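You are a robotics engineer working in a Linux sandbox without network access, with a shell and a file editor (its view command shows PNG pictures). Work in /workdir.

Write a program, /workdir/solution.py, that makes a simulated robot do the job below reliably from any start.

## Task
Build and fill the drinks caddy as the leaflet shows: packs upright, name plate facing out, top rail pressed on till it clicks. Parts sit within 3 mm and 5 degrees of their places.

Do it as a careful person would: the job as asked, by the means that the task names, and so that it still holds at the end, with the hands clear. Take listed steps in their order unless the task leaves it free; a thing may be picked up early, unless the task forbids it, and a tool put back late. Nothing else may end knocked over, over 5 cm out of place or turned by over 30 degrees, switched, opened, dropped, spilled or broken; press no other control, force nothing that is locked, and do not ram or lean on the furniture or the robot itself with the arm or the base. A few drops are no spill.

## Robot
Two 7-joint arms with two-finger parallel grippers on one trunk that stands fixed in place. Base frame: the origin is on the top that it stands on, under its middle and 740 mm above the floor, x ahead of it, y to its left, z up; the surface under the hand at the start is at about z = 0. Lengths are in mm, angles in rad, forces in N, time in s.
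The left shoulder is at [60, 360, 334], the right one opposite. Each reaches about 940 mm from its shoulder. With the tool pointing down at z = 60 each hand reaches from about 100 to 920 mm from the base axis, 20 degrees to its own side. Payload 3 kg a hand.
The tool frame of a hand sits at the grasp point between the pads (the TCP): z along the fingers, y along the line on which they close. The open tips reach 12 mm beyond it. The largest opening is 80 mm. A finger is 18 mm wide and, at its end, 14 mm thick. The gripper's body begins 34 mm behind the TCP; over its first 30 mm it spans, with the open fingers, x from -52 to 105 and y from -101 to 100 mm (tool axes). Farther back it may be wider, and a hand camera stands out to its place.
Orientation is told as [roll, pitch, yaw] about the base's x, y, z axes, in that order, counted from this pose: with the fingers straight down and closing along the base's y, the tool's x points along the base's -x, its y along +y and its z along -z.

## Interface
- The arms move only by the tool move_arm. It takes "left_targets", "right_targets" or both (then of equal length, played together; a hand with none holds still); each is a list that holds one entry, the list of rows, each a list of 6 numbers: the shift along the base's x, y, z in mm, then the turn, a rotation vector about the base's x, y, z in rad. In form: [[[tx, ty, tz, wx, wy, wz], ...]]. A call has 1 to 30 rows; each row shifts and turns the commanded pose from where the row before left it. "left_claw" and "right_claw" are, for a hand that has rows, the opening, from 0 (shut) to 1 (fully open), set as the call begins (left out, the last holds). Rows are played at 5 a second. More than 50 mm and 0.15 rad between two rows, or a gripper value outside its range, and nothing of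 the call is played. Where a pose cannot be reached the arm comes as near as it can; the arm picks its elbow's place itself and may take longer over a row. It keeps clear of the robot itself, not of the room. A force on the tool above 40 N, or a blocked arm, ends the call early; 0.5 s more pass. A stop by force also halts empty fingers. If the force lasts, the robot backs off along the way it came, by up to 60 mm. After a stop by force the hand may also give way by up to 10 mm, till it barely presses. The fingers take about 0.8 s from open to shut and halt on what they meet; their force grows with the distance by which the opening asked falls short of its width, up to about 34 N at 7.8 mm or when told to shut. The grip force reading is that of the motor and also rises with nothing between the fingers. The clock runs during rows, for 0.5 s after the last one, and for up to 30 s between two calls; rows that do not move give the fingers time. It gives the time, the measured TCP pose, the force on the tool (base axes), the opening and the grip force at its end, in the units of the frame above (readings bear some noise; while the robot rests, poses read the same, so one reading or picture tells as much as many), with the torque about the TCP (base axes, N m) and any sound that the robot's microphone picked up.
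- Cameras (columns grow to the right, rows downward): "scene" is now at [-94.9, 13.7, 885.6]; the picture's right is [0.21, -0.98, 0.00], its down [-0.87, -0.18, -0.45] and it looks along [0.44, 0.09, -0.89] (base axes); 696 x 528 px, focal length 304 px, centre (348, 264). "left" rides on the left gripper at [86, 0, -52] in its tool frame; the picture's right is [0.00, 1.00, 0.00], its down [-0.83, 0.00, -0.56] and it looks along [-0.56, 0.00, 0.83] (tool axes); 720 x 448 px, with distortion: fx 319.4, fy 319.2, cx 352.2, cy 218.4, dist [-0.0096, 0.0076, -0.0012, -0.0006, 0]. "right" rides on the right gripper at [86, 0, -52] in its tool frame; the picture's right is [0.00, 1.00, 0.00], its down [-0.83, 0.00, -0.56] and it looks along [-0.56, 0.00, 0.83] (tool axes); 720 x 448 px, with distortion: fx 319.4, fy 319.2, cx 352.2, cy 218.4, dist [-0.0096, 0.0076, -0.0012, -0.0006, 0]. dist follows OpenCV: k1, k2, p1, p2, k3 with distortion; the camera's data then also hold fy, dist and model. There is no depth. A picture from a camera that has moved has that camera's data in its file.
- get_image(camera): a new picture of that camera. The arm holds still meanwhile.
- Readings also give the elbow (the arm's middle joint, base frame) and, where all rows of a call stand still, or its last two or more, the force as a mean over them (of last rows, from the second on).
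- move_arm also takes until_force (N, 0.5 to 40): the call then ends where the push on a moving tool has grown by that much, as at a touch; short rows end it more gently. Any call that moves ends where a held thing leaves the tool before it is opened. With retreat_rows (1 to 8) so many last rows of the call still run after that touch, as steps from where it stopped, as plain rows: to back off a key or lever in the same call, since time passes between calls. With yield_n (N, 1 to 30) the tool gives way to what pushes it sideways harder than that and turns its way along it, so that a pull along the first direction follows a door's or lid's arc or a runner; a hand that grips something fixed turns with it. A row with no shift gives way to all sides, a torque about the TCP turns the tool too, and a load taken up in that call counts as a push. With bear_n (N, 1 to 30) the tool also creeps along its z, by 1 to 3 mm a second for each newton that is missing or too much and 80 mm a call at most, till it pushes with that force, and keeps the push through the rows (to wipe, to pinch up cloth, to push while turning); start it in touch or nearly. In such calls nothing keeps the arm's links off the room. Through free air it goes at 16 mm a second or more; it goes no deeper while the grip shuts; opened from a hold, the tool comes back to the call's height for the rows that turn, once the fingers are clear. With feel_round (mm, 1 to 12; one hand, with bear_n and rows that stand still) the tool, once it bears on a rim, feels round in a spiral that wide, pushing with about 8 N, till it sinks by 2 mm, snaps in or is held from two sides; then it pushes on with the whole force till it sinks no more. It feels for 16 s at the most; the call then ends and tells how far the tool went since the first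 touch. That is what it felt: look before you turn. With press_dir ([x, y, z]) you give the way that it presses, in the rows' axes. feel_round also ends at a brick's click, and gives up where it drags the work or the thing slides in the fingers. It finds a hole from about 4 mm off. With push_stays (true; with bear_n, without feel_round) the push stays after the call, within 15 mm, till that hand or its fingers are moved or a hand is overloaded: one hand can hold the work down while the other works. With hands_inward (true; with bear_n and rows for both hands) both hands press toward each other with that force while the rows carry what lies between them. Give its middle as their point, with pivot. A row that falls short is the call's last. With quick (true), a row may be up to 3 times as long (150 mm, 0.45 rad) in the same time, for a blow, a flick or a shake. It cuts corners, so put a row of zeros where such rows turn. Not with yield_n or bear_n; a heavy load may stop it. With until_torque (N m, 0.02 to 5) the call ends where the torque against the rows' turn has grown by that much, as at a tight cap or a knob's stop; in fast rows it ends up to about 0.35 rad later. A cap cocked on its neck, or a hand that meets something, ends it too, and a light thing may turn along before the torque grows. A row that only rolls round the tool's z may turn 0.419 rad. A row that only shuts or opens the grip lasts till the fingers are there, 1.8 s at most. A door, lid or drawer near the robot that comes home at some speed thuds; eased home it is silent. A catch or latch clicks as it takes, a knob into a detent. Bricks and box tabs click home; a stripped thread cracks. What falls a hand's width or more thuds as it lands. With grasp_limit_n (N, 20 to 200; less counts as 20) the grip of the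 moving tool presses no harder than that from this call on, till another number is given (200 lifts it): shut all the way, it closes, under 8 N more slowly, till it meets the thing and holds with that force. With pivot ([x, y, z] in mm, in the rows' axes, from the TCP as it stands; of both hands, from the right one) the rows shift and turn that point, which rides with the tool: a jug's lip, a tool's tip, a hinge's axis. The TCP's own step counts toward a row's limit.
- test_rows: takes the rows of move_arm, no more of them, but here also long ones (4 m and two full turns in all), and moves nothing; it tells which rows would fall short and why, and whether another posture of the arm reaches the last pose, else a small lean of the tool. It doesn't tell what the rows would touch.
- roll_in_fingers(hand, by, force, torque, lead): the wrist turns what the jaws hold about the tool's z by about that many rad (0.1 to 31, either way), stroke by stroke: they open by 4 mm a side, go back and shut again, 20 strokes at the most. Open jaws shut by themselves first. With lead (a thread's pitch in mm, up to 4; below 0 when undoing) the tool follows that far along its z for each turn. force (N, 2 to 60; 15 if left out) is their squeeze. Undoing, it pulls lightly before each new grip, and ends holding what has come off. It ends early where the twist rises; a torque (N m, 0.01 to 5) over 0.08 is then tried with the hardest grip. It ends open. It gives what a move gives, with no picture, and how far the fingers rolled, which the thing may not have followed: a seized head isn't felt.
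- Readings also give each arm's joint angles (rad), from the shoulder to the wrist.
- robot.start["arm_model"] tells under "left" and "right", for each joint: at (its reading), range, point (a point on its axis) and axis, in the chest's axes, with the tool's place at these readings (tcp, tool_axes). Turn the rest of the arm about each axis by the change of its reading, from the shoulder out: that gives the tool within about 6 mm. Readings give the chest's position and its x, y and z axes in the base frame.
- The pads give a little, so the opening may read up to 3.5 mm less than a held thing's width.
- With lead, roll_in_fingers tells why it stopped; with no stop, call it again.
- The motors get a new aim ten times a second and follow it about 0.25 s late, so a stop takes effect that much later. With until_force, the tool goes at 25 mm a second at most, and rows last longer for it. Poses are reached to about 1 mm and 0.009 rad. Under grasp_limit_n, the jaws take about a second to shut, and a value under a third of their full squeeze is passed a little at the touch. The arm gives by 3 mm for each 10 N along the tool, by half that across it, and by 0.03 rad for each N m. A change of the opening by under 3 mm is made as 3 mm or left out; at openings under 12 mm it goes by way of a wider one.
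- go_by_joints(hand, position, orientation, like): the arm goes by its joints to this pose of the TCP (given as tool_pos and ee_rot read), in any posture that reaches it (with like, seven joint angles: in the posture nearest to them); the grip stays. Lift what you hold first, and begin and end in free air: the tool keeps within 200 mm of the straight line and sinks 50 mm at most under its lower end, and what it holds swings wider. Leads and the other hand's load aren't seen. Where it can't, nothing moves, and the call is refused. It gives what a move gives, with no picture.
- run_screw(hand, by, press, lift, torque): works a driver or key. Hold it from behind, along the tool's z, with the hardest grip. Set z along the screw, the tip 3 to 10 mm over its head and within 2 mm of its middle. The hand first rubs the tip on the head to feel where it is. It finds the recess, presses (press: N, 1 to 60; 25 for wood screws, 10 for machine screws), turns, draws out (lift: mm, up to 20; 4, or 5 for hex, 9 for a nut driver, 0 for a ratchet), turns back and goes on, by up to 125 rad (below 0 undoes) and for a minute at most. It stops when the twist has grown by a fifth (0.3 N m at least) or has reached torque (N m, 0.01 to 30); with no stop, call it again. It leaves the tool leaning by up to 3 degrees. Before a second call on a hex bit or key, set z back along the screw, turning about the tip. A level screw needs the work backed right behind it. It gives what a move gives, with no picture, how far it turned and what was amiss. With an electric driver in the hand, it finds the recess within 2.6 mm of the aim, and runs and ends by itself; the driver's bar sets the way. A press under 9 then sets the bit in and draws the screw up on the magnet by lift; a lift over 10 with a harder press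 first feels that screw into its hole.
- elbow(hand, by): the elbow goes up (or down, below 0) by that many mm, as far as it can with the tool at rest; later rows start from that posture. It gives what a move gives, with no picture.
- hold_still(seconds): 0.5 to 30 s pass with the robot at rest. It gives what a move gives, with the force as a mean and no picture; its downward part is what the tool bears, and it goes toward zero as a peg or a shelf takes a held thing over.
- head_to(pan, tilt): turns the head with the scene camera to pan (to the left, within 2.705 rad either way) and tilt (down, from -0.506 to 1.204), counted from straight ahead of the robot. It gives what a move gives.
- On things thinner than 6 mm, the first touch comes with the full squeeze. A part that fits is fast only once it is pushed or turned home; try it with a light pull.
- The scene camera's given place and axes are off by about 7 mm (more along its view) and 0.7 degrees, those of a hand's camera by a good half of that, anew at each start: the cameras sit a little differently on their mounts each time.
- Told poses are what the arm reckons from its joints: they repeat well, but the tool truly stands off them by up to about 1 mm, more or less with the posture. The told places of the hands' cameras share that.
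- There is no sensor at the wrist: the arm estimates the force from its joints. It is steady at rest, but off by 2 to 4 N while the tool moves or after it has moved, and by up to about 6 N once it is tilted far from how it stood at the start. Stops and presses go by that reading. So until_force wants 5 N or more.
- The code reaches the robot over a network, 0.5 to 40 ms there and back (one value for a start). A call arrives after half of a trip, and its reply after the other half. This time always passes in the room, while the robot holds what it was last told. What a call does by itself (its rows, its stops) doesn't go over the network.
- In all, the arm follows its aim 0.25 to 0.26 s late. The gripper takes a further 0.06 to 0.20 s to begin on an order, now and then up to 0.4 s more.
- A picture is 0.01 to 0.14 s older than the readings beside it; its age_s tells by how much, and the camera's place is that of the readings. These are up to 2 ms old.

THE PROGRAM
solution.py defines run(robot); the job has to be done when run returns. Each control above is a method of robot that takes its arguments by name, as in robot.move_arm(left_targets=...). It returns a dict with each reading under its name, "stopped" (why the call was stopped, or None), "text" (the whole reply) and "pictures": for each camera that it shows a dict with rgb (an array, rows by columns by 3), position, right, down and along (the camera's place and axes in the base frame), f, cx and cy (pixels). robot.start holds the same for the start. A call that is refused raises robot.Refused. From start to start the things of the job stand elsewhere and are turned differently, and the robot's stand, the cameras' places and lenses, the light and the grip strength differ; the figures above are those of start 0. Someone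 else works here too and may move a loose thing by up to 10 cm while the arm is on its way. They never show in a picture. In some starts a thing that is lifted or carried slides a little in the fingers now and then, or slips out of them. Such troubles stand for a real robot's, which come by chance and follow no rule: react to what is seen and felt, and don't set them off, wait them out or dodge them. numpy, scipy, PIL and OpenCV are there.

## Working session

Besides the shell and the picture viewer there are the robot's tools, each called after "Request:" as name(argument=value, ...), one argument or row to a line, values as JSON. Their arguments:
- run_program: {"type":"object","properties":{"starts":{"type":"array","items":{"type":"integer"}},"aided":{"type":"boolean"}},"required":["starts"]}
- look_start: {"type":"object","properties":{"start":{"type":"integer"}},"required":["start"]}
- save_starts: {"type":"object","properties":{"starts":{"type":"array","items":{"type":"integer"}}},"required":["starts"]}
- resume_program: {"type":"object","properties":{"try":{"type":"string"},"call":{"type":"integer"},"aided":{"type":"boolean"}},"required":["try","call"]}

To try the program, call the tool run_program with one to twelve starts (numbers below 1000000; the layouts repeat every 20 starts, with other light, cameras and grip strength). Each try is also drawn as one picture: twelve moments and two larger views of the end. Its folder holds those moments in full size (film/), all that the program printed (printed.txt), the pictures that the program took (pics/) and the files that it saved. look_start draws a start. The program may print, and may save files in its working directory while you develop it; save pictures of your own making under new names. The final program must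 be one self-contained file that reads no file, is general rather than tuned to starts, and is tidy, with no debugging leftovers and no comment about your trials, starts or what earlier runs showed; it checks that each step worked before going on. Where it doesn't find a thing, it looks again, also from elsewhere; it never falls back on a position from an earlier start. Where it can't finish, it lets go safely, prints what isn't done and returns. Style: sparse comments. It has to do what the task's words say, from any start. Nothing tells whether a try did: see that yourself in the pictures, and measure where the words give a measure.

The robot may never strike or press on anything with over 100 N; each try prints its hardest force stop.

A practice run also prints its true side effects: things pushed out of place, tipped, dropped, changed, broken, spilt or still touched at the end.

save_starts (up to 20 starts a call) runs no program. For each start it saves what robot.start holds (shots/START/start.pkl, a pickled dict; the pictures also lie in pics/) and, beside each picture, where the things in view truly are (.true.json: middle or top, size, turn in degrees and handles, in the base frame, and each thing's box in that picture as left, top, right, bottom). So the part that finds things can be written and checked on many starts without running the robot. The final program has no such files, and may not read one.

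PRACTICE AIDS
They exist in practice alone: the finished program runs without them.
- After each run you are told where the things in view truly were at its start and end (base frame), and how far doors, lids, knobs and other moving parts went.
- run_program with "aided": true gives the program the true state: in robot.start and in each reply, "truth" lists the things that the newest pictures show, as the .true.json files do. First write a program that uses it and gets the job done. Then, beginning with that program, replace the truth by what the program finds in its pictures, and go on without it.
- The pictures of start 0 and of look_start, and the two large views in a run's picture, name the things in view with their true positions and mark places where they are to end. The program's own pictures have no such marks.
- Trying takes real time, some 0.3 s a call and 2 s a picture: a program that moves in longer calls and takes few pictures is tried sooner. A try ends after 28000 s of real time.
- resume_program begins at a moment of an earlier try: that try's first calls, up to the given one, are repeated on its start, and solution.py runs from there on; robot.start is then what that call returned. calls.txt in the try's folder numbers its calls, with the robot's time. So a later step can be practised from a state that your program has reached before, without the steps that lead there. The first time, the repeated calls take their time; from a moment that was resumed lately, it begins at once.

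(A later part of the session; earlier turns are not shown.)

```bash
cd /workdir && cat src/a_geom.py src/b_parts.py src/e_arm.py
```

```text
"""Builds and fills the drinks caddy: name plate, walls, dividers, packs, top rail."""
import copy
import itertools
from collections import namedtuple

import cv2
import numpy as np
from scipy.optimize import linear_sum_assignment
from scipy.sparse.csgraph import dijkstra
from scipy.spatial.transform import Rotation

PI = np.pi
EX, EY, EZ = np.eye(3)
CORNERS = np.array(list(itertools.product((-1.0, 1.0), repeat=3)))
GROW = np.array([[-1.0], [1.0]])


class Trouble(Exception):
    """A step did not work."""


# ---------------------------------------------------------------- geometry

def rot(vector):
    return cv2.Rodrigues(np.asarray(vector, float))[0]


def rotvec(matrix):
    return Rotation.from_matrix(matrix).as_rotvec()


def pose(p=(0, 0, 0), R=np.eye(3)):
    T = np.eye(4)
    T[:3, :3], T[:3, 3] = R, p
    return T


def flat(x, y, z, yaw=0.0):
    return pose((x, y, z), rot(EZ * yaw))


def inv(T):
    return pose(-T[:3, :3].T @ T[:3, 3], T[:3, :3].T)


def apply(T, points):
    return np.asarray(points) @ T[:3, :3].T + T[:3, 3]


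def shifted(T, by):
    return pose(T[:3, 3] + by, T[:3, :3])


def nudged(T, twist):
    """T shifted and turned about its own origin, in outer axes."""
    return pose(T[:3, 3] + twist[:3], rot(twist[3:]) @ T[:3, :3])


def twisted(poses, twists):
    """As nudged, for many twists at once."""
    moved = np.broadcast_to(poses, twists.shape[:-1] + (4, 4)).copy()
    turns = Rotation.from_rotvec(twists[..., 3:].reshape(-1, 3)).as_matrix().reshape(twists.shape[:-1] + (3, 3))
    moved[..., :3, :3], moved[..., :3, 3] = turns @ moved[..., :3, :3], moved[..., :3, 3] + twists[..., :3]
    return moved


def gap(A, B):
    """The twist that takes A to B."""
    return np.r_[B[:3, 3] - A[:3, 3], rotvec(B[:3, :3] @ A[:3, :3].T)]


def line(A, B, step=45.0, turn=0.13):
    """Evenly spaced poses after A, up to B."""
    twist = gap(A, B)
    count = max(1, int(np.ceil(max(norm(twist[:3]) / step, norm(twist[3:]) / turn))))
    return [nudged(A, twist * (k + 1) / count) for k in range(count)]


def yaw_of(T):
    return np.arctan2(T[1, 0], T[0, 0])


def wrap(angle):
    return (angle + PI) % (2 * PI) - PI


def norm(v):
    return np.linalg.norm(v, axis=-1)


def around(middle, half):
    return middle - half, middle + half


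def box(x, y, z):
    return np.array([x, y, z], float).T


def hidden(eye, points, boxes):
    """Whether a box lies between the eye and each point."""
    ray = (points - eye)[:, None, :]
    ray = np.where(np.abs(ray) < 1e-9, 1e-9, ray)
    a, b = (boxes[:, 0] - eye) / ray, (boxes[:, 1] - eye) / ray
    enter, leave = np.minimum(a, b).max(-1), np.maximum(a, b).min(-1)
    return ((enter < leave) & (leave > 0) & (enter < 1)).any(-1)


def solids(boxes, poses):
    """The boxes at each pose, as rows of middle, half sizes and axes."""
    poses = np.reshape(poses, (-1, 4, 4))
    middle = boxes.mean(1) @ poses[:, :3, :3].transpose(0, 2, 1) + poses[:, None, :3, 3]
    half = np.tile((boxes[:, 1] - boxes[:, 0]) / 2, (len(poses), 1))
    return np.c_[middle.reshape(-1, 3), half, np.repeat(poses[:, :3, :3].reshape(-1, 9), len(boxes), 0)]


def separations(first, second, cap):
    """For each solid of the first set, its least gap to the second (below 0: overlap), or cap if that is less."""
    axes = second[:, 6:].reshape(-1, 3, 3)
    local = np.einsum("abi,bij->abj", first[:, None, :3] - second[:, :3], axes)
    i, j = np.nonzero((np.abs(local) - second[:, 3:6]).max(-1) - norm(first[:, None, 3:6]) < cap)
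    a, b = first[i], second[j]
    back = a[:, 6:].reshape(-1, 3, 3).transpose(0, 2, 1)
    C = back @ axes[j]
    t = back @ (b[:, :3] - a[:, :3])[..., None]
    A, ha, hb = np.abs(C), a[:, 3:6, None], b[:, None, 3:6]
    p, q = [1, 2, 0], [2, 0, 1]
    faces = np.maximum(np.abs(t[..., 0]) - ha[..., 0] - (A * hb).sum(2),
                       np.abs((C * t).sum(1)) - hb[:, 0] - (A * ha).sum(1))
    crossed = (np.abs(t[:, q] * C[:, p] - t[:, p] * C[:, q]) - ha[:, p] * A[:, q] - ha[:, q] * A[:, p]
               - hb[..., p] * A[..., q] - hb[..., q] * A[..., p])
    crossed = np.where(A < 0.999, crossed / np.sqrt(np.maximum(1 - C ** 2, 1e-6)), -np.inf)
    least = np.full(len(first), float(cap))
    np.minimum.at(least, i, np.maximum(faces.max(1), crossed.max((1, 2))))
    return least


def separation(first, second, cap=60.0):
    return separations(first, second, cap).min()


class Shape:
    """Solid boxes and the edges that show in a picture, in a part's own axes."""

    def __init__(self, boxes):
        self.boxes = np.array(boxes, float)
        self.lo, self.hi = self.boxes[:, 0].min(0), self.boxes[:, 1].max(0)
        self.edges, self.posts = np.zeros((0, 13)), []

    def edge(self, a, b, face, other, bright=0):
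        """An edge between two faces; bright is 1 where `face` is the brighter side, -1 where darker."""
        a, b = np.array(a, float), np.array(b, float)
        cuts = np.linspace(a, b, int(np.ceil(norm(b - a) / 12)) + 1)
        rows = [np.r_[p, q, face, other, bright] for p, q in zip(cuts, cuts[1:])]
        self.edges = np.vstack([self.edges, rows])

    def rim(self, x, y, z, up=1, hole=False, bright=0, trim=0.8):
        """The four edges round a level rectangle."""
        out = -1 if hole else 1
        for i, s in enumerate((-out, out)):
            self.edge((x[0] + trim, y[i], z), (x[1] - trim, y[i], z), up * EZ, s * EY, bright)
            self.edge((x[i], y[0] + trim, z), (x[i], y[1] - trim, z), up * EZ, s * EX, bright)

    def uprights(self, x, y, z, notch=False):
        for (i, sx), (j, sy) in itertools.product(enumerate((-1, 1)), repeat=2):
            self.edge((x[i], y[j], z[0]), (x[i], y[j], z[1]), sy * EY, (-sx if notch else sx) * EX)

    def outline(self, eye):
        """The edges, and the flanks of the dark round posts as seen from eye."""
        rows = [self.edges]
        for x, radius, z0, z1 in self.posts:
            toward = np.r_[eye[0] - x, eye[1], 0]
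            near = min(radius / norm(toward), 0.9)
            toward /= norm(toward)
            cuts = np.linspace(z0, z1, int((z1 - z0) / 12) + 2)
            for side in (-1, 1):
                out = toward * near + side * np.cross(EZ, toward) * np.sqrt(1 - near ** 2)
                p = x * EX + radius * out
                rows.append([np.r_[p + a * EZ, p + b * EZ, toward, out, -1] for a, b in zip(cuts, cuts[1:])])
        return np.vstack(rows)


# ---------------------------------------------------------------- parts (mm; x along the part, z up from its foot)

TRAY_TOP, BASE_TOP, GROOVE_FLOOR, WALL_TOP = 10.0, 18.0, 10.0, 64.0
FLOORS = (0, TRAY_TOP, BASE_TOP)
SIDE_Y, PLATE_Y, ROW_Y = 41.0, -61.0, 23.0
NOTCH_X = (-112.0, -56.0, 0.0, 56.0, 112.0)
CELL_X = (-84.0, -28.0, 28.0, 84.0)
PEG_X, PEG_HEIGHT, NOTCH_DEPTH, NOTCH_HALF, BEVEL = 84.0, 14.0, 23.2, 3.6, 1.5
BACK_ROW = ("berry", "coffee", "chai", "malt")
FRONT_ROW = ("orange", "cocoa", "lemon", "mint")
TINTS = {"berry": (0.34, 0.26), "coffee": (0.10, -0.17), "chai": (0.81, -0.23), "malt": (-0.20, 0.25),
         "orange": (0.49, -0.87), "cocoa": (0.41, -0.37), "lemon": (0.17, -1.14), "mint": (-0.29, -0.47)}


def slot_shape():
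    shape = Shape([box((-138, 138), (-70, 70), (0, BASE_TOP))])
    shape.rim(around(0, 45.5), around(PLATE_Y, 2.65), BASE_TOP, hole=True, bright=1)
    return shape


def base_shape():
    shape = slot_shape()
    shape.rim((-138, 138), (-70, 70), BASE_TOP)
    for y, half in ((-SIDE_Y, 3.75), (0, 8.75), (SIDE_Y, 3.75)):
        shape.rim(around(0, 127.75), around(y, half), BASE_TOP, hole=True, bright=1)
    return shape


def leaflet_shape():
    shape = Shape([box((-210, 210), (0, 4), (0, 297))])
    for side in (-1, 1):
        shape.edge((210 * side, 0, 3), (210 * side, 0, 294), -EY, side * EX, bright=1)
    shape.edge((-208, 0, 297), (208, 0, 297), -EY, EZ, bright=1)
    shape.edge((-208, 0, 0), (208, 0, 0), -EY, -EZ)
    return shape


def block_shape(length, thickness, height):
    x, y = around(0, length / 2), around(0, thickness / 2)
    shape = Shape([box(x, y, (0, height))])
    shape.rim(x, y, height)
    shape.rim(x, y, 0, up=-1)
    shape.uprights(x, y, (1, height - 1))
    return shape


def wall_shape(thickness, pegs=()):
    y, top = around(0, thickness / 2), WALL_TOP - GROOVE_FLOOR
    floor = top - NOTCH_DEPTH
    ends = [-127] + [x + s * NOTCH_HALF for x in NOTCH_X for s in (-1, 1)] + [127]
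    teeth = list(zip(ends[::2], ends[1::2]))
    shape = Shape([box((-127, 127), y, (0, floor))] + [box(x, y, (floor, top)) for x in teeth]
                  + [box(around(x, 4), (-4, 4), (top, top + PEG_HEIGHT)) for x in pegs])
    for x in teeth:
        shape.rim(np.where(np.abs(x) < 127, x + np.array([BEVEL, -BEVEL]), x), y, top)
    for x in NOTCH_X:
        for s in (-1, 1):
            lip = x + s * NOTCH_HALF
            shape.edge((lip, y[0] + 0.8, top - BEVEL), (lip, y[1] - 0.8, top - BEVEL), (EZ - s * EX) / np.sqrt(2), -s * EX)
        shape.uprights(around(x, NOTCH_HALF), y, (floor + 1, top - 2), notch=True)
        for side in y:
            shape.edge((x - 3, side, floor), (x + 3, side, floor), EZ, np.sign(side) * EY)
    shape.uprights((-127, 127), y, (9, top - 2))
    shape.posts = [(x, 3.95, top + 2, top + PEG_HEIGHT - 2) for x in pegs]
    return shape


def divider_shape():
    y, top = (-3, 3), WALL_TOP - BASE_TOP
    notches = [around(-SIDE_Y, NOTCH_HALF), around(0, 5 + NOTCH_HALF), around(SIDE_Y, NOTCH_HALF)]
    ends = [-53, *np.ravel(notches), 53]
    shape = Shape([box((-53, 53), y, (NOTCH_DEPTH, top))]
                  + [box(x, y, (0, NOTCH_DEPTH)) for x in zip(ends[::2], ends[1::2])])
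    bevelled = around(0, 52.85), around(0, 2.85)
    shape.rim(*bevelled, top - 0.15)
    shape.uprights(*bevelled, (1, top - 1))
    for side in (-1, 1):
        shape.edge((52.85 * side, -2.2, 0.15), (52.85 * side, 2.2, 0.15), side * EX, -EZ)
    for x in notches:
        shape.uprights(x, y, (10, NOTCH_DEPTH - 1), notch=True)
        for side in y:
            shape.edge((x[0] + 1, side, NOTCH_DEPTH), (x[1] - 1, side, NOTCH_DEPTH), -EZ, np.sign(side) * EY)
    return shape


def rail_shape():
    x, y, z = around(0, 93.4), around(0, 7.6), (58.0, 72.4)
    shape = Shape([box(x, y, z)] + [box(around(s * PEG_X, 6), (-6, 6), (0, z[0])) for s in (-1, 1)])
    shape.rim(x, y, z[1], trim=2)
    shape.rim(x, y, z[0], up=-1, trim=2)
    shape.uprights(x, y, (z[0] + 2, z[1] - 2))
    for s in (-1, 1):
        shape.posts.append((s * PEG_X, 7.9, 3, z[0] - 3))
        for angle in np.arange(8) * PI / 4:
            out = rot(EZ * angle) @ EX
            middle, half = s * PEG_X * EX + 7.7 * out, 2.2 * np.cross(EZ, out)
            shape.edge(middle - half, middle + half, -EZ, out)
    return shape


def built_shape(parts):
    """The base with the edges of the given (shape, pose) parts added, and without the rims that they fill."""
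    built = Shape(BASE.boxes)
    built.edges = BASE.edges
    for shape, T in parts:
        local = apply(inv(T), (built.edges[:, :3] + built.edges[:, 3:6]) / 2)
        covered = ((local > shape.lo - 1.5) & (local < shape.hi + 1.5)).all(1) & (built.edges[:, 12] > 0)
        e = shape.edges
        added = np.c_[apply(T, e[:, :3]), apply(T, e[:, 3:6]), e[:, 6:9] @ T[:3, :3].T, e[:, 9:12] @ T[:3, :3].T, e[:, 12]]
        built.edges = np.vstack([built.edges[~covered], added])
    return built


BASE, SIDE, MIDDLE = base_shape(), wall_shape(6), wall_shape(16, (-PEG_X, PEG_X))
DIVIDER, RAIL = divider_shape(), rail_shape()
PLATE, PACK, SLOT, LEAFLET = block_shape(90, 4.2, 34), block_shape(45.3, 25.3, 82), slot_shape(), leaflet_shape()
TRAY = Shape([box((-141, 141), (-141, 141), (0, TRAY_TOP))])
RESTS = (np.eye(3), rot(EX * PI / 2), rot(EY * PI / 2))
ABOUT_FACE, HEAD_DOWN = flat(0, 0, 0, PI), pose((0, 0, 82), rot(EY * PI))
LEAFLET_LEAN, LEAFLET_X = np.radians(30), 492.0

# The hand in the tool's axes: palm, body, camera, the box opposite it, wrist.
HAND = np.array([box((-20, 20), (-101, 101), (-58, -34)), box((-31, 31), (-103, 103), (-105, -58)),
                 box((20, 106), (-18, 18), (-95, -36)), box((-53, -20), (-20, 20), (-90, -34)),
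                 box((-52, 52), (-52, 52), (-165, -105)), box((-70, 70), (-70, 70), (-290, -165))])

# The room: table, back wall, shelf, the robot's camera mast with its foot, and its two round columns.
ROOM = np.array([box((-200, 900), (-1200, 1200), (-100, 0)), box((728, 900), (-1200, 1200), (0, 900)),
                 box((425, 900), (-1200, 1200), (640, 900)),
                 box((-120, 12), (-18, 18), (0, 900)), box((-120, 69), (-27, 27), (0, 104)), box((-60, 60), (-55, 55), (0, 60)),
                 *(box((-100, x), around(y, half), (0, 400)) for y in (-360, 360) for x, half in ((135, 35), (120, 62), (98, 80)))])


def finger_boxes(width):
    """Both fingers in the tool's axes, as stacked boxes."""
    steps = ((12, 2, 0, 15), (2, -7, 0, 18), (-7, -20, 7, 23), (-20, -40, 10, 27))
    return np.array([box((-10, 10), sorted((s * (width / 2 + inner), s * (width / 2 + outer))), (z1, z0))
                     for s in (-1, 1) for z0, z1, inner, outer in steps])


def pads_shape(width):
    """The edges of the dark pads that the hand's camera sees, in the tool's axes."""
    shape, w = Shape([box((0, 1), (0, 1), (-200, -199))]), width / 2
    for s in (-1, 1):
        shape.edge((8.25, s * (w + 1), 9.2), (8.25, s * (w + 7), 9.2), EX, EZ, -1)
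        shape.edge((-8.25, s * (w + 1), -6.4), (-8.25, s * (w + 6), -6.4), -EZ, -EX, -1)
        shape.edge((8.25, s * (w + 9.45), -4.5), (8.25, s * (w + 9.45), 7), EX, s * EY, -1)
        shape.edge((6, s * (w + 7.93), -6.4), (-6, s * (w + 7.93), -6.4), -EZ, s * EY, -1)
    return shape


def hand(poses, width):
    return solids(np.vstack([HAND, finger_boxes(width)]), poses)


def levelled(shape, T):
    """T laid exactly on the floor that it nearly rests on, if there is one."""
    k = np.abs(T[2, :3]).argmax()
    tilt = np.cross(T[:3, k] * np.sign(T[2, k]), EZ)
    middle = (shape.lo + shape.hi) / 2
    level = nudged(T @ pose(middle), np.r_[0, 0, 0, tilt]) @ pose(-middle)
    lift = min(np.array(FLOORS) - apply(level, [shape.lo, shape.hi])[:, 2].min(), key=abs)
    return shifted(level, EZ * lift) if abs(lift) < 2.5 and norm(tilt) < 0.03 else T


class Thing:
    def __init__(self, name, shape, T):
        self.name, self.shape, self.T = name, shape, T
        self.home, self.lost, self.missed = None, False, []

    @property
    def middle(self):
        return apply(self.T, (self.shape.lo + self.shape.hi) / 2)

    @property
    def boxes(self):
        """The room that it claims. A pack in its cell yields a little to a finger's back."""
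        return self.shape.boxes - GROW * EY * 4.4 * (self.shape is PACK and self.home is not None)


# ---------------------------------------------------------------- arms

DOWN = np.diag([-1.0, 1.0, -1.0])
STILL = [0.0] * 6


def pointing(yaw, tilt=0.0):
    """Tool axes; a tilt above 0 leans the wrist away from the camera's side."""
    return rot(EZ * yaw) @ rot(EY * tilt) @ DOWN


class Arm:
    def __init__(self, robot, side):
        self.robot, self.side = robot, side
        start, model = robot.start, robot.start["arm_model"][side]
        chest = pose(start["chest position"], np.array(start["chest axes"]).T)
        self.zero, self.limits = np.array(model["at"]), np.array(model["range"])
        self.points, self.axes = apply(chest, model["point"]), np.array(model["axis"]) @ chest[:3, :3].T
        self.axes /= norm(self.axes)[:, None]
        self.zero_tool = chest @ pose(model["tcp"], np.array(model["tool_axes"]).T)
        self.shoulder = self.points[0]
        self.clicks, self.pads = 0, np.eye(4)
        self.read(start)
        self.aim, self.opening = self.T, self.width
        self.mount = inv(self.T) @ camera_pose(start["pictures"][side])
        self.mount_error, self.doubt = np.eye(4), 6.0
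        self.held = self.grasp = self.span = None

    def read(self, reply):
        side = self.side
        axes = Rotation.from_euler("xyz", reply[side + "_ee_rot"]).as_matrix() @ DOWN
        self.T = pose(reply[side + "_tool_pos"], axes) @ self.pads
        self.q, self.width = np.array(reply[side + "_joint angles"]), reply[side + "_width"]
        self.force, self.stopped, self.text = np.array(reply[side + "_force"]), reply["stopped"], reply["text"]
        self.clicks += "click" in self.text or "snap" in self.text

    def call(self, control, **arguments):
        try:
            self.read(getattr(self.robot, control)(**arguments))
        except self.robot.Refused as refusal:
            raise Trouble("the %s arm refused: %s" % (self.side, refusal))

    def recentre(self, offset):
        """Moves the tool frame to where the pads truly are."""
        step = pose(offset)
        self.pads, self.T, self.aim, self.mount = self.pads @ step, self.T @ step, self.aim @ step, inv(step) @ self.mount

    def forward(self, q):
        """Tool poses, and each joint's point and axis, for rows of joint angles."""
        R, t = np.tile(np.eye(3), (len(q), 1, 1)), np.zeros((len(q), 3))
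        points, axes = np.empty((2, len(q), 7, 3))
        for i in range(7):
            points[:, i], axes[:, i] = R @ self.points[i] + t, R @ self.axes[i]
            R = R @ Rotation.from_rotvec(np.outer(q[:, i] - self.zero[i], self.axes[i])).as_matrix()
            t = points[:, i] - R @ self.points[i]
        T = np.tile(np.eye(4), (len(q), 1, 1))
        T[:, :3, :3], T[:, :3, 3] = R, t
        return T @ self.zero_tool, points, axes

    def postures(self, targets):
        """Joint angles with the elbow straight up for each tool pose, and how awkward each is (over 10: out of reach)."""
        targets = np.reshape(targets, (-1, 4, 4))
        wrist = targets[:, :3, 3] - 210 * targets[:, :3, 2] - self.shoulder
        q = np.tile([0.0, 0.35, 0.0, 2.0, 0.0, 0.8, 0.0], (len(targets), 1))
        q[:, 0] = np.arctan2(wrist[:, 1], wrist[:, 0]) * self.axes[0, 2]
        turn = self.forward(q)[0][:, :3, :3].transpose(0, 2, 1) @ targets[:, :3, :3]
        q[:, 6] = np.arctan2(turn[:, 1, 0] - turn[:, 0, 1], turn[:, 0, 0] + turn[:, 1, 1])
        q[:, 6] *= np.sign(self.axes[6] @ self.zero_tool[:3, 2])
        for _ in range(25):
            T, points, axes = self.forward(q)
            error = np.c_[(targets[:, :3, 3] - T[:, :3, 3]) / 300,
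                          rotvec(targets[:, :3, :3] @ T[:, :3, :3].transpose(0, 2, 1))]
            J = np.concatenate([np.cross(axes, T[:, None, :3, 3] - points) / 300, axes], 2)
            J[:, 2] = 0
            step = (J @ np.linalg.solve(J.transpose(0, 2, 1) @ J + 1e-3 * np.eye(6), error[..., None]))[..., 0]
            q += step / np.maximum(1, np.abs(step).max(1, keepdims=True) / 0.35)
            if np.abs(step).max() < 1e-5:
                break
        middle = self.limits.mean(1)
        q = middle + wrap(q - middle)
        wrists = np.stack([wrist + self.shoulder, points[:, 4]], 1)
        apart = norm(wrists[..., :2] - self.shoulder[:2] * (1, -1)).min(1)
        slack = np.c_[q - self.limits[:, 0], self.limits[:, 1] - q, (q[:, 3] - 0.55) / 2, (apart - 285) / 200,
                      norm(np.cross(axes[:, 4], axes[:, 6])) - 0.05]
        # By leaning its elbow the robot folds a little closer than the upright one allows, most with a straight wrist.
        slack[:, 10] = 2 * (slack[:, 10] + 0.04 + 0.05 * np.cos(q[:, 4]) ** 2)
        cost = (np.maximum(1 - slack / 0.35, 0) ** 2).sum(1) * 3 + 0.2 * q[:, 4] ** 2
        return q, np.where((slack.min(1) < 0.05) | (norm(error) > 2e-3), 100, cost)

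    def rows(self, rows, opening=None, **options):
        """Plays rows of shifts and turns; tells whether something stopped them."""
        if opening is not None:
            self.opening = min(opening, 80)
            options[self.side + "_claw"] = float(self.opening / 80)
        for first in range(0, len(rows), 30):
            path = list(itertools.accumulate(np.array(rows[first:first + 30]), nudged, initial=self.aim))
            told = np.array(path) @ inv(self.pads)
            steps = [gap(a, b).round(6).tolist() for a, b in zip(told, told[1:])]
            self.call("move_arm", **{self.side + "_targets": [steps]}, **options)
            self.aim = path[-1]
            if self.stopped or "out of reach" in self.text:
                self.aim, self.stopped = self.T, self.stopped or "out of reach"
            elif norm(gap(path[0], self.aim)[:3]) > 60 and norm(self.force) < 8:
                # A stop leaves the commanded pose in doubt; long free moves show where it is.
                self.aim = nudged(self.aim, 0.4 * gap(self.aim, self.T))
            if self.held and self.width < self.span - min(4, 0.7 * self.span):
                thing, self.held = self.held, None
                thing.T, thing.lost = self.T @ inv(self.grasp), True
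                raise Trouble("it slipped out of the fingers")
            if self.stopped:
                return True
        return False

    def follow(self, poses, opening=None, rest=0, **options):
        rows = [gap(a, b) for a, b in zip([self.aim, *poses], poses)]
        return self.rows(rows + [STILL] * rest, opening, **options)

    def shift(self, by, step=45.0, opening=None, rest=0, **options):
        return self.follow(line(self.aim, shifted(self.aim, by), step), opening, rest, **options)

    def bulk(self, poses):
        """The solids of the hand, as it is and as it is told to open, and of its load at these tool poses."""
        load = [solids(self.held.shape.boxes, np.array(poses) @ inv(self.grasp))] if self.held else []
        return [hand(poses, self.width), hand(poses, self.opening), *load]

    def outward(self, T):
        away = (T[:3, 3] - self.shoulder) * (1, 1, 0)
        return away / norm(away)

    def arrived(self, T):
        error = gap(self.T, T)
        return norm(error[:3]) < 5 and norm(error[3:]) < 0.04

    def sweep(self, q, poses):
        """Rows' poses from one pose to another, along the path that turning the joints evenly gives."""
        def reached(shares):
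            return self.forward(q[0] + np.outer(shares, q[1] - q[0]))[0]

        shares = np.linspace(0, 1, 41)
        dense = reached(shares)
        steps = np.maximum(norm(np.diff(dense[:, :3, 3], axis=0)) / 44,
                           norm(rotvec(dense[1:, :3, :3] @ dense[:-1, :3, :3].transpose(0, 2, 1))) / 0.135)
        length = np.r_[0, np.cumsum(steps)]
        shares = np.r_[np.interp(np.linspace(0, length[-1], int(length[-1]) + 2)[1:-1], length, shares), 1]
        before, after = gap(dense[0], poses[0]), gap(dense[-1], poses[1])
        path = [nudged(T, before + s * (after - before)) for T, s in zip(reached(shares), shares)]
        return [T for a, b in zip([poses[0], *path], path) for T in line(a, b, 49, 0.148)]

    def viewpoint(self, at, distance, yaw, tilt):
        """The tool pose that aims the camera at a point."""
        R = pointing(yaw, tilt)
        return pose(np.asarray(at, float) - R @ (distance * self.mount[:3, 2] + self.mount[:3, 3]), R)

    def look(self):
        return View(self.robot.get_image(camera=self.side)["pictures"][self.side], self)
```

```bash
cd /workdir && cat src/f_cell.py src/g_scene.py
```

```text
# ---------------------------------------------------------------- moving about the table

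HOVER = 40.0
MEETING_PLACES = ((560, -190, 200), (480, -90, 230), (400, 0, 270))


class Cell:
    """The two arms, what is known to stand round them, and safe ways between poses."""

    def __init__(self, robot):
        self.robot = robot
        self.arms = {side: Arm(robot, side) for side in ("left", "right")}
        self.things, self.parked = [], set()
        unknown = Shape([box((100, 600), (-520, 660), (0, 105))])
        envelope = Shape([box((-330, 330), (-2, 2), (0, 300))])
        self.outlines = [Thing("parts", unknown, np.eye(4)), Thing("leaflet", envelope, leaning(LEAFLET_X, 180))]

    def other(self, arm):
        return self.arms["left" if arm.side == "right" else "right"]

    def obstacles(self, skip=(), floor=True):
        held = [arm.held for arm in self.arms.values()]
        rows = [solids(thing.boxes, thing.T) for thing in self.things + self.outlines
                if thing not in skip and thing not in held and not thing.lost]
        return np.vstack([solids(ROOM if floor else ROOM[1:], np.eye(4))] + rows)

    def clearance(self, arm, poses, alone=False):
        """The gap that the hand and its load leave at each of these tool poses."""
        other, obstacles = self.other(arm), self.obstacles()
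        if not alone and other.side not in self.parked:
            obstacles = np.vstack([obstacles, *other.bulk([other.T])])
        return np.min([separations(part, obstacles, 55).reshape(len(poses), -1).min(1) for part in arm.bulk(poses)], 0)

    def waypoints(self, arm, ends):
        """The two ends, then poses above them and high between them, with their joint angles."""
        raised = [shifted(T, EZ * by + arm.outward(T) * out) for T in ends
                  for by, out in ((30, 0), (70, 0), (120, 0), (170, 0), (50, 50), (120, 80)) if T[2, 3] + by < 330]
        q, cost = arm.postures(ends + raised)
        q[0] = q[0] if cost[0] < 10 else arm.q
        if cost[1] > 10:
            raise Trouble("the place is out of the %s hand's reach" % arm.side)
        upright = arm.postures([pose(arm.shoulder * (1, 1, 0) + (reach, 0, z), DOWN)
                                for reach in (380, 480, 600) for z in (210, 300)])[0]
        high = np.array([[turn, *bent[1:6], roll] for bent in upright for roll in q[:2, 6]
                         for turn in np.linspace(q[0, 0], q[1, 0], 4)])
        kept = [k for k in range(len(q)) if k < 2 or cost[k] < 10]
        return np.array([*np.array(ends + raised)[kept], *arm.forward(high)[0]]), np.vstack([q[kept], high])

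    def route(self, arm, target):
        """The shortest way to the target that keeps clear of everything, by more the farther it is from its ends."""
        poses, q = self.waypoints(arm, [arm.aim, target])
        room = self.clearance(arm, poses)

        def clear(path, margin):
            away = np.maximum(norm(np.array(path)[:, None, :2, 3] - poses[:2, :2, 3]) - 5, 0)
            return self.clearance(arm, path) >= np.minimum((room[:2] - 2 + margin / 100 * away).min(1), margin)

        for margin in (50, 22, 8) if arm.held else (22, 8):
            length = norm(poses[:, None, :3, 3] - poses[:, :3, 3]) / 60 + np.abs(q[:, None] - q).max(2) / 0.2 + 2
            length += 60 * np.maximum(q[:, 3] - 2.93, 0)
            length[:, ~clear(poses, margin)] = 0
            legs = {}
            while True:
                previous = dijkstra(length, indices=0, return_predecessors=True)[1]
                if previous[1] < 0:
                    break
                way = [1]
                while way[0]:
                    way.insert(0, previous[way[0]])
                for a, b in zip(way, way[1:]):
                    if (a, b) not in legs:
                        path = legs[a, b] = arm.sweep(q[[a, b]], poses[[a, b]])
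                        dense = [T for A, B in zip([poses[a], *path], path) for T in line(A, B, 20, 0.08)]
                        length[a, b] *= clear(dense, margin).all()
                if all(length[a, b] for a, b in zip(way, way[1:])):
                    return [T for a, b in zip(way, way[1:]) for T in [*legs[a, b], poses[b]]]
        raise Trouble("the %s hand has no clear way" % arm.side)

    def travel(self, arm, target, opening=None):
        other = self.other(arm)
        if other.side not in self.parked and not other.held:
            self.park(other)
        self.parked.discard(arm.side)
        self.go(arm, target, opening, 1)

    def go(self, arm, target, opening=None, rest=0):
        arm.opening = arm.opening if opening is None else opening
        for _ in range(3):
            arm.follow(self.route(arm, target), opening, rest)
            if arm.arrived(target):
                return
            if arm.stopped == "out of reach":
                self.unfold(arm)
            elif arm.stopped:
                raise Trouble("the %s hand met something" % arm.side)
            arm.aim = arm.T
        raise Trouble("the %s hand fell short" % arm.side)

    def unfold(self, arm):
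        """Frees an arm that has leant its elbow too far."""
        way = line(arm.T, shifted(arm.T, 45 * arm.outward(arm.T) + 10 * EZ), 15)
        if self.clearance(arm, way).min() > 5:
            arm.follow(way)
        arm.call("elbow", hand=arm.side, by=200)

    def park(self, arm):
        outward = np.sign(arm.shoulder[1])
        self.go(arm, pose(arm.shoulder * (1, 1, 0) + (300, 290 * outward, 290), pointing(0.3 * outward)))
        self.parked.add(arm.side)

    def view(self, arm, T):
        self.travel(arm, T, None if arm.held else 80)
        return arm.look()

    def usable(self, arm, poses, margin=25.0, awkward=3.0):
        """Those of the poses that the arm reaches with room to spare, the easiest first."""
        cost, room = arm.postures(poses)[1], self.clearance(arm, poses, not self.other(arm).held)
        return [poses[k] for k in np.argsort(cost) if cost[k] < awkward and room[k] > margin]

    def meeting(self, first, relative, penalties):
        """A pose in free air for one hand from which the other reaches one of the relative poses, and which one."""
        second, inward = self.other(first), -np.sign(first.shoulder[1])
        options = [(pose(at, rot(EX * inward * lean) @ rot(-EY * out) @ pointing(roll * PI / 6)), 0.5 * k)
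                   for k, at in enumerate(MEETING_PLACES) for lean in (0.1, 0.45, 0.8, 1.15, 1.45)
                   for out in (-0.2, 0.25, 0.7) for roll in range(12)]
        poses, cost = (np.array(column) for column in zip(*options))
        cost += first.postures(poses)[1] + 100 * (self.clearance(first, poses, True) < 25)
        theirs = poses[:, None] @ np.array(relative)
        i, j = np.nonzero((cost < 5)[:, None] & (theirs[..., 2, 2] < 0.15) & (inward * theirs[..., 1, 2] < 0.05))
        total = cost[i] + np.array(penalties)[j] + 2 * np.maximum(theirs[i, j, 2, 2] + 0.4, 0)
        i, j, total = (column[np.argsort(total)[:1500]] for column in (i, j, total))
        if len(i):
            total += np.maximum(*(second.postures(theirs[i, j] @ pose(-EZ * back))[1] for back in (0, HOVER)))
        for k in np.argsort(total)[:50]:
            if total[k] < 30 and self.clearance(second, theirs[i[k], j[k]][None], True)[0] > 25:
                return poses[i[k]], j[k]
        raise Trouble("the hands cannot meet")

    def varied(self, arm, poses, count):
        """A few usable poses that differ most in their axes, in an order that is quick to visit."""
        poses = self.usable(arm, poses)
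        chosen = poses[:1]
        while len(chosen) < min(count, len(poses)):
            chosen.append(max(poses, key=lambda T: min(norm(gap(T, other)[3:]) for other in chosen)))
        rolls = arm.postures(chosen)[0][:, 6] if chosen else []
        chosen = [chosen[k] for k in np.argsort(rolls)]
        return chosen[::-1] if chosen and arm.q[6] > np.mean(rolls) else chosen


def leaning(x, y):
    return flat(x, y, 5, -PI / 2) @ pose(R=rot(-EX * LEAFLET_LEAN))


# ---------------------------------------------------------------- knowing where things are

# For each hand: where its camera looks (point, distance, yaw, tilt), and what it seeks in which part of the table.
LOOKS = {"left": (((400, 520, 0), 370, 0, 0.6), ((340, 480, 30), 290, 1.0, 0.45), ((380, 200, 0), 400, -0.6, 0.6),
                  ((300, 140, 0), 370, -1.0, 0.45)),
         "right": (((450, -400, 0), 400, 0, 0.6), ((420, -330, 20), 320, 1.6, 0.1), ((380, -170, 20), 320, 3.0, 0.1),
                   ((450, -120, 0), 400, 0, 0.6), ((400, -130, 20), 300, 0, 0.1), ((400, -100, 20), 320, -1.2, 0.1),
                   ((330, 60, 0), 400, 0.6, 0.6))}
KIT = {"left": (("long side", SIDE, 2), ("middle wall", MIDDLE, 1), ("top rail", RAIL, 1)),
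       "right": (("divider", DIVIDER, 5), ("pack", PACK, 8), ("name plate", PLATE, 1))}
ZONES = {"left": ((150, 520), (250, 660)), "right": ((180, 620), (-520, 150)), "base": ((150, 420), (-30, 330))}
SEEN = 0.5


class Scene(Cell):
    def __init__(self, robot):
        super().__init__(robot)
        self.base, self.leaflet = Thing("base", BASE, None), Thing("leaflet", LEAFLET, None)
        self.overviews = {}

    def screens(self, *apart):
        held = {arm.held: (Shape(arm.held.shape.boxes + GROW * 2), arm.T @ inv(arm.grasp))
                for arm in self.arms.values() if arm.held}
        return [held.get(thing, (thing.shape, thing.T)) for thing in self.things if thing not in apart and not thing.lost]

    def looks_of(self, thing):
        """The shape to know a thing by: the base counts with what has been built on it."""
        parts = [(part.shape, part.home) for part in self.things if part.home is not None and part.shape is not PACK]
        return built_shape(parts) if thing is self.base else thing.shape

    def loose(self, shape=None):
        return [thing for thing in self.things if thing.home is None and thing not in (self.base, self.leaflet)
                and shape in (None, thing.shape)]

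    def move_base(self, T):
        self.base.T = T
        for thing in self.things:
            if thing.home is not None:
                thing.T = T @ thing.home

    def look_round(self, arm, at, count, distance=240):
        poses = [arm.viewpoint(at, distance, yaw, tilt) for yaw in np.arange(12) * PI / 6 for tilt in (0.7, 0.35, 0)]
        return [self.view(arm, T) for T in self.varied(arm, poses, count)]

    def glance(self, arm, thing):
        """A picture of a thing from aside, at the least turn of the hand."""
        yaw = np.arctan2(-arm.T[1, 0], -arm.T[0, 0])
        for turn in (0.7, 1.4, 2.2, 0):
            poses = [arm.viewpoint(thing.middle, 230, yaw + way * turn, tilt) for way in (-1, 1) for tilt in (0, 0.35)]
            for T in self.usable(arm, poses, 20, 2)[:1]:
                return [self.view(arm, T)]
        return [arm.look()]

    def survey(self):
        for arm in self.arms.values():
            known = list(self.things)
            for swing in (0, 0.35, -0.35):
                self.things = list(known)
                try:
                    self.take_stock(arm, swing)
                    break
                except Trouble as trouble:
                    print("Looking again:", trouble)
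            else:
                raise Trouble("not all parts were found")
        self.outlines = self.trays()

    def take_stock(self, arm, swing):
        poses = [arm.viewpoint(at, distance, yaw + swing, tilt) for at, distance, yaw, tilt in LOOKS[arm.side]]
        views = [self.view(arm, T) for T in poses if self.usable(arm, [T], 10, 10)]
        self.find_base(arm, views)
        self.overviews[arm.side] = views
        if len(self.overviews) == 2:
            self.find_leaflet(sum(self.overviews.values(), []))
        for name, shape, count in KIT[arm.side]:
            if shape is PACK:
                self.things += self.find_packs(views, ZONES[arm.side], list(TINTS))
                continue
            found = search(views, shape, ZONES[arm.side], count + 1, (TRAY_TOP,), RESTS[:1], self.screens())
            if len(found) < count or found[count - 1][0] < 0.6:
                raise Trouble("a %s is missing" % name)
            self.things += [Thing(name, shape, T) for _, T in found[:count]]

    def find_base(self, arm, views):
        """Finds the base, and from it how this hand's camera sits."""
        def merit(T):
            return sum(sorted(support([view], BASE, snap([view], BASE, T, (16, 16, 12, 0, 0, 0.04))) for view in views)[-2:])

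        base = self.base
        base.T = max(candidates(views, BASE, 0, ZONES["base"], 6, step=2.5) + [base.T] * (base in self.things), key=merit)
        close = self.look_round(arm, base.middle, 5)
        calibrate(arm, views + close, base)
        base.T = max((base.T, base.T @ ABOUT_FACE), key=lambda T: support(close, SLOT, T))
        if len(close) < 3 or support(close, BASE, base.T) < 0.6:
            raise Trouble("the base is not clear to see")
        arm.recentre(pad_offset(views + close, arm.width))
        arm.doubt = 0
        if base not in self.things:
            self.things.append(base)

    def find_leaflet(self, views):
        found = [fit(views, LEAFLET, snap(views, LEAFLET, leaning(LEAFLET_X, y), (14, 25, 3, 0, 0, 0.05)),
                     (8, 8, 2, 0.005, 0.01, 0.03)) for y in range(10, 330, 40)]
        self.leaflet.T = max(found, key=lambda T: support(views, LEAFLET, T))
        if support(views, LEAFLET, self.leaflet.T) < SEEN:
            raise Trouble("the leaflet is not clear to see")
        self.things.append(self.leaflet)

    def find_packs(self, views, region, flavours, floors=(0, TRAY_TOP)):
        screens = self.screens()
        found = search(views, PACK, region, len(flavours) + 4, floors, RESTS, screens)
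        found = [(score, T) for score, T in found if score > SEEN]
        others = [screens + [(PACK, U) for score, U in found if U is not T and score > 0.6] for _, T in found]
        tints = [tint_of(views, T, hiding) for (_, T), hiding in zip(found, others)]
        cost = np.array([[(norm(tint - TINTS[flavour]) / 0.3) ** 2 + (0.8 - score) * 4
                          for tint, (score, _) in zip(tints, found)] for flavour in flavours])
        rows, columns = linear_sum_assignment(cost)
        if len(rows) < len(flavours) or cost[rows, columns].max() > 1.3:
            raise Trouble("a pack is missing")
        packs = []
        for flavour, k in zip(flavours, columns):
            T = found[k][1] if found[k][1][2, 2] > -0.7 else found[k][1] @ HEAD_DOWN
            wrong_way = uprightness(views, T, others[k]) < (-0.5 if T[2, 2] > 0.7 else 0)
            packs.append(Thing(flavour, PACK, T @ HEAD_DOWN if wrong_way else T))
        return packs

    def spot(self, views, thing, reach=5.0):
        """Corrects the pose of a resting thing from new pictures; tells whether they show it there."""
        shape, screens, prior = self.looks_of(thing), self.screens(thing), levelled(thing.shape, thing.T)
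        turn = 1.6 / np.max(shape.hi - shape.lo)
        T = snap(views, shape, prior, (reach, reach, 1.2, 0, 0, reach * turn), screens)
        T = fit(views, shape, T, (reach / 2, reach / 2, 1, 0.003, 0.003, reach * turn), screens, prior=prior)
        if support(views, shape, T, screens, 1) < SEEN:
            return False
        if thing is self.base:
            self.move_base(flat(*T[:3, 3], yaw_of(T)))
        else:
            thing.T = T
        return True

    def find_lost(self):
        for thing in self.things:
            if thing.lost:
                self.find_again(thing)

    def find_again(self, thing):
        """Seeks a thing that is no longer where it was, near there first."""
        thing.lost, at = True, thing.middle * (1, 1, 0)
        busy = [arm for arm in self.arms.values() if arm.held]
        arm = busy[0] if busy else self.arms["left" if at[1] > 220 else "right"]
        for distance, reach in ((300, 150), (400, 300)):
            views = self.look_round(arm, at, 4, distance)
            region = [around(at[0], reach), around(at[1], reach)]
            try:
                self.seek(views, thing, region)
                thing.lost = False
                return
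            except Trouble as trouble:
                print("Looking again:", trouble)
        raise Trouble("the %s is not to be found" % thing.name)

    def seek(self, views, thing, region):
        if thing.shape is PACK:
            thing.T = self.find_packs(views, region, [thing.name], (0, TRAY_TOP, BASE_TOP))[0].T
            return
        if thing is self.base:
            scored = []
            for T in candidates(views, BASE, 0, region, 4, step=2):
                for turned in (T, T @ ABOUT_FACE):
                    self.move_base(turned)
                    if self.spot(views, thing, 8):
                        scored.append((sum(support(views, shape, thing.T, self.screens()) for shape in (BASE, SLOT)), thing.T))
            if not scored:
                raise Trouble("the base is missing")
            self.move_base(max(scored, key=lambda item: item[0])[1])
            return
        found = search(views, thing.shape, region, 3, (0, TRAY_TOP, BASE_TOP), RESTS[:2], self.screens())
        if not found or found[0][0] < 0.6:
            raise Trouble("the %s is missing" % thing.name)
        thing.T = found[0][1]

    def face_plate(self, plate):
        """Turns the name plate's axes so that its printed face is the one toward -y."""
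        arm, marks = self.arms["left" if plate.middle[1] > 220 else "right"], {}
        for side in sorted((-1, 1), key=lambda side: side * plate.T[0, 1]):
            out = side * plate.T[:3, 1]
            yaw = np.arctan2(-out[1], -out[0])
            poses = [arm.viewpoint(plate.middle, distance, yaw + swing, tilt)
                     for distance in (220, 270) for swing in (0, -0.4, 0.4) for tilt in (0, 0.12)]
            for T in self.usable(arm, poses, 15)[:2]:
                views = [self.view(arm, T)]
                if not self.spot(views, plate):
                    plate.lost = True
                    raise Trouble("it is no longer there")
                mark = lettering(views, plate.T, side, self.screens(plate))
                if mark is not None:
                    marks[side] = mark
                    break
            if marks.get(side, 0) > 0.03:
                break
        if not marks:
            raise Trouble("neither of its faces can be seen")
        side = max(marks, key=marks.get)
        if (side if len(marks) == 2 or marks[side] > 0.018 else -side) > 0:
            plate.T = plate.T @ ABOUT_FACE

    def trays(self):
        """The two trays, placed by the parts that stand in their racks."""
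        trays = []
        for racked, ahead in ((self.loose(MIDDLE), -35), (self.loose(DIVIDER) + self.loose(PLATE), 60)):
            yaw = np.median([yaw_of(thing.T) % PI for thing in racked]) - PI / 2
            local = np.median([thing.T[:3, 3] @ rot(EZ * yaw) for thing in racked], 0)
            trays.append(Thing("tray", TRAY, flat(0, 0, 0, yaw) @ flat(local[0] + ahead, local[1], 0)))
        return trays

    def bare_spots(self, shared):
        """Points of the table with nothing round them, which one hand reaches easily, or both if shared."""
        spots = np.array([(x, y, 0) for x in range(380, 670, 47) for y in range(-600, -90, 50)], float)
        costs = np.array([arm.postures([pose(spot + 78 * EZ, DOWN) for spot in spots])[1] for arm in self.arms.values()])
        easy = (costs.max(0) if shared else costs.min(0)) < 1.5
        needed = np.array([box((-40, 40), (-40, 40), (3, 110)), box((-45, 45), (-100, 100), (110, 260))])
        room = separations(solids(needed, [pose(spot) for spot in spots]), self.obstacles(floor=False), 20).reshape(-1, 2).min(1)
        return sorted(spots[easy & (room > 10)], key=lambda spot: -spot[1])[:8]
```

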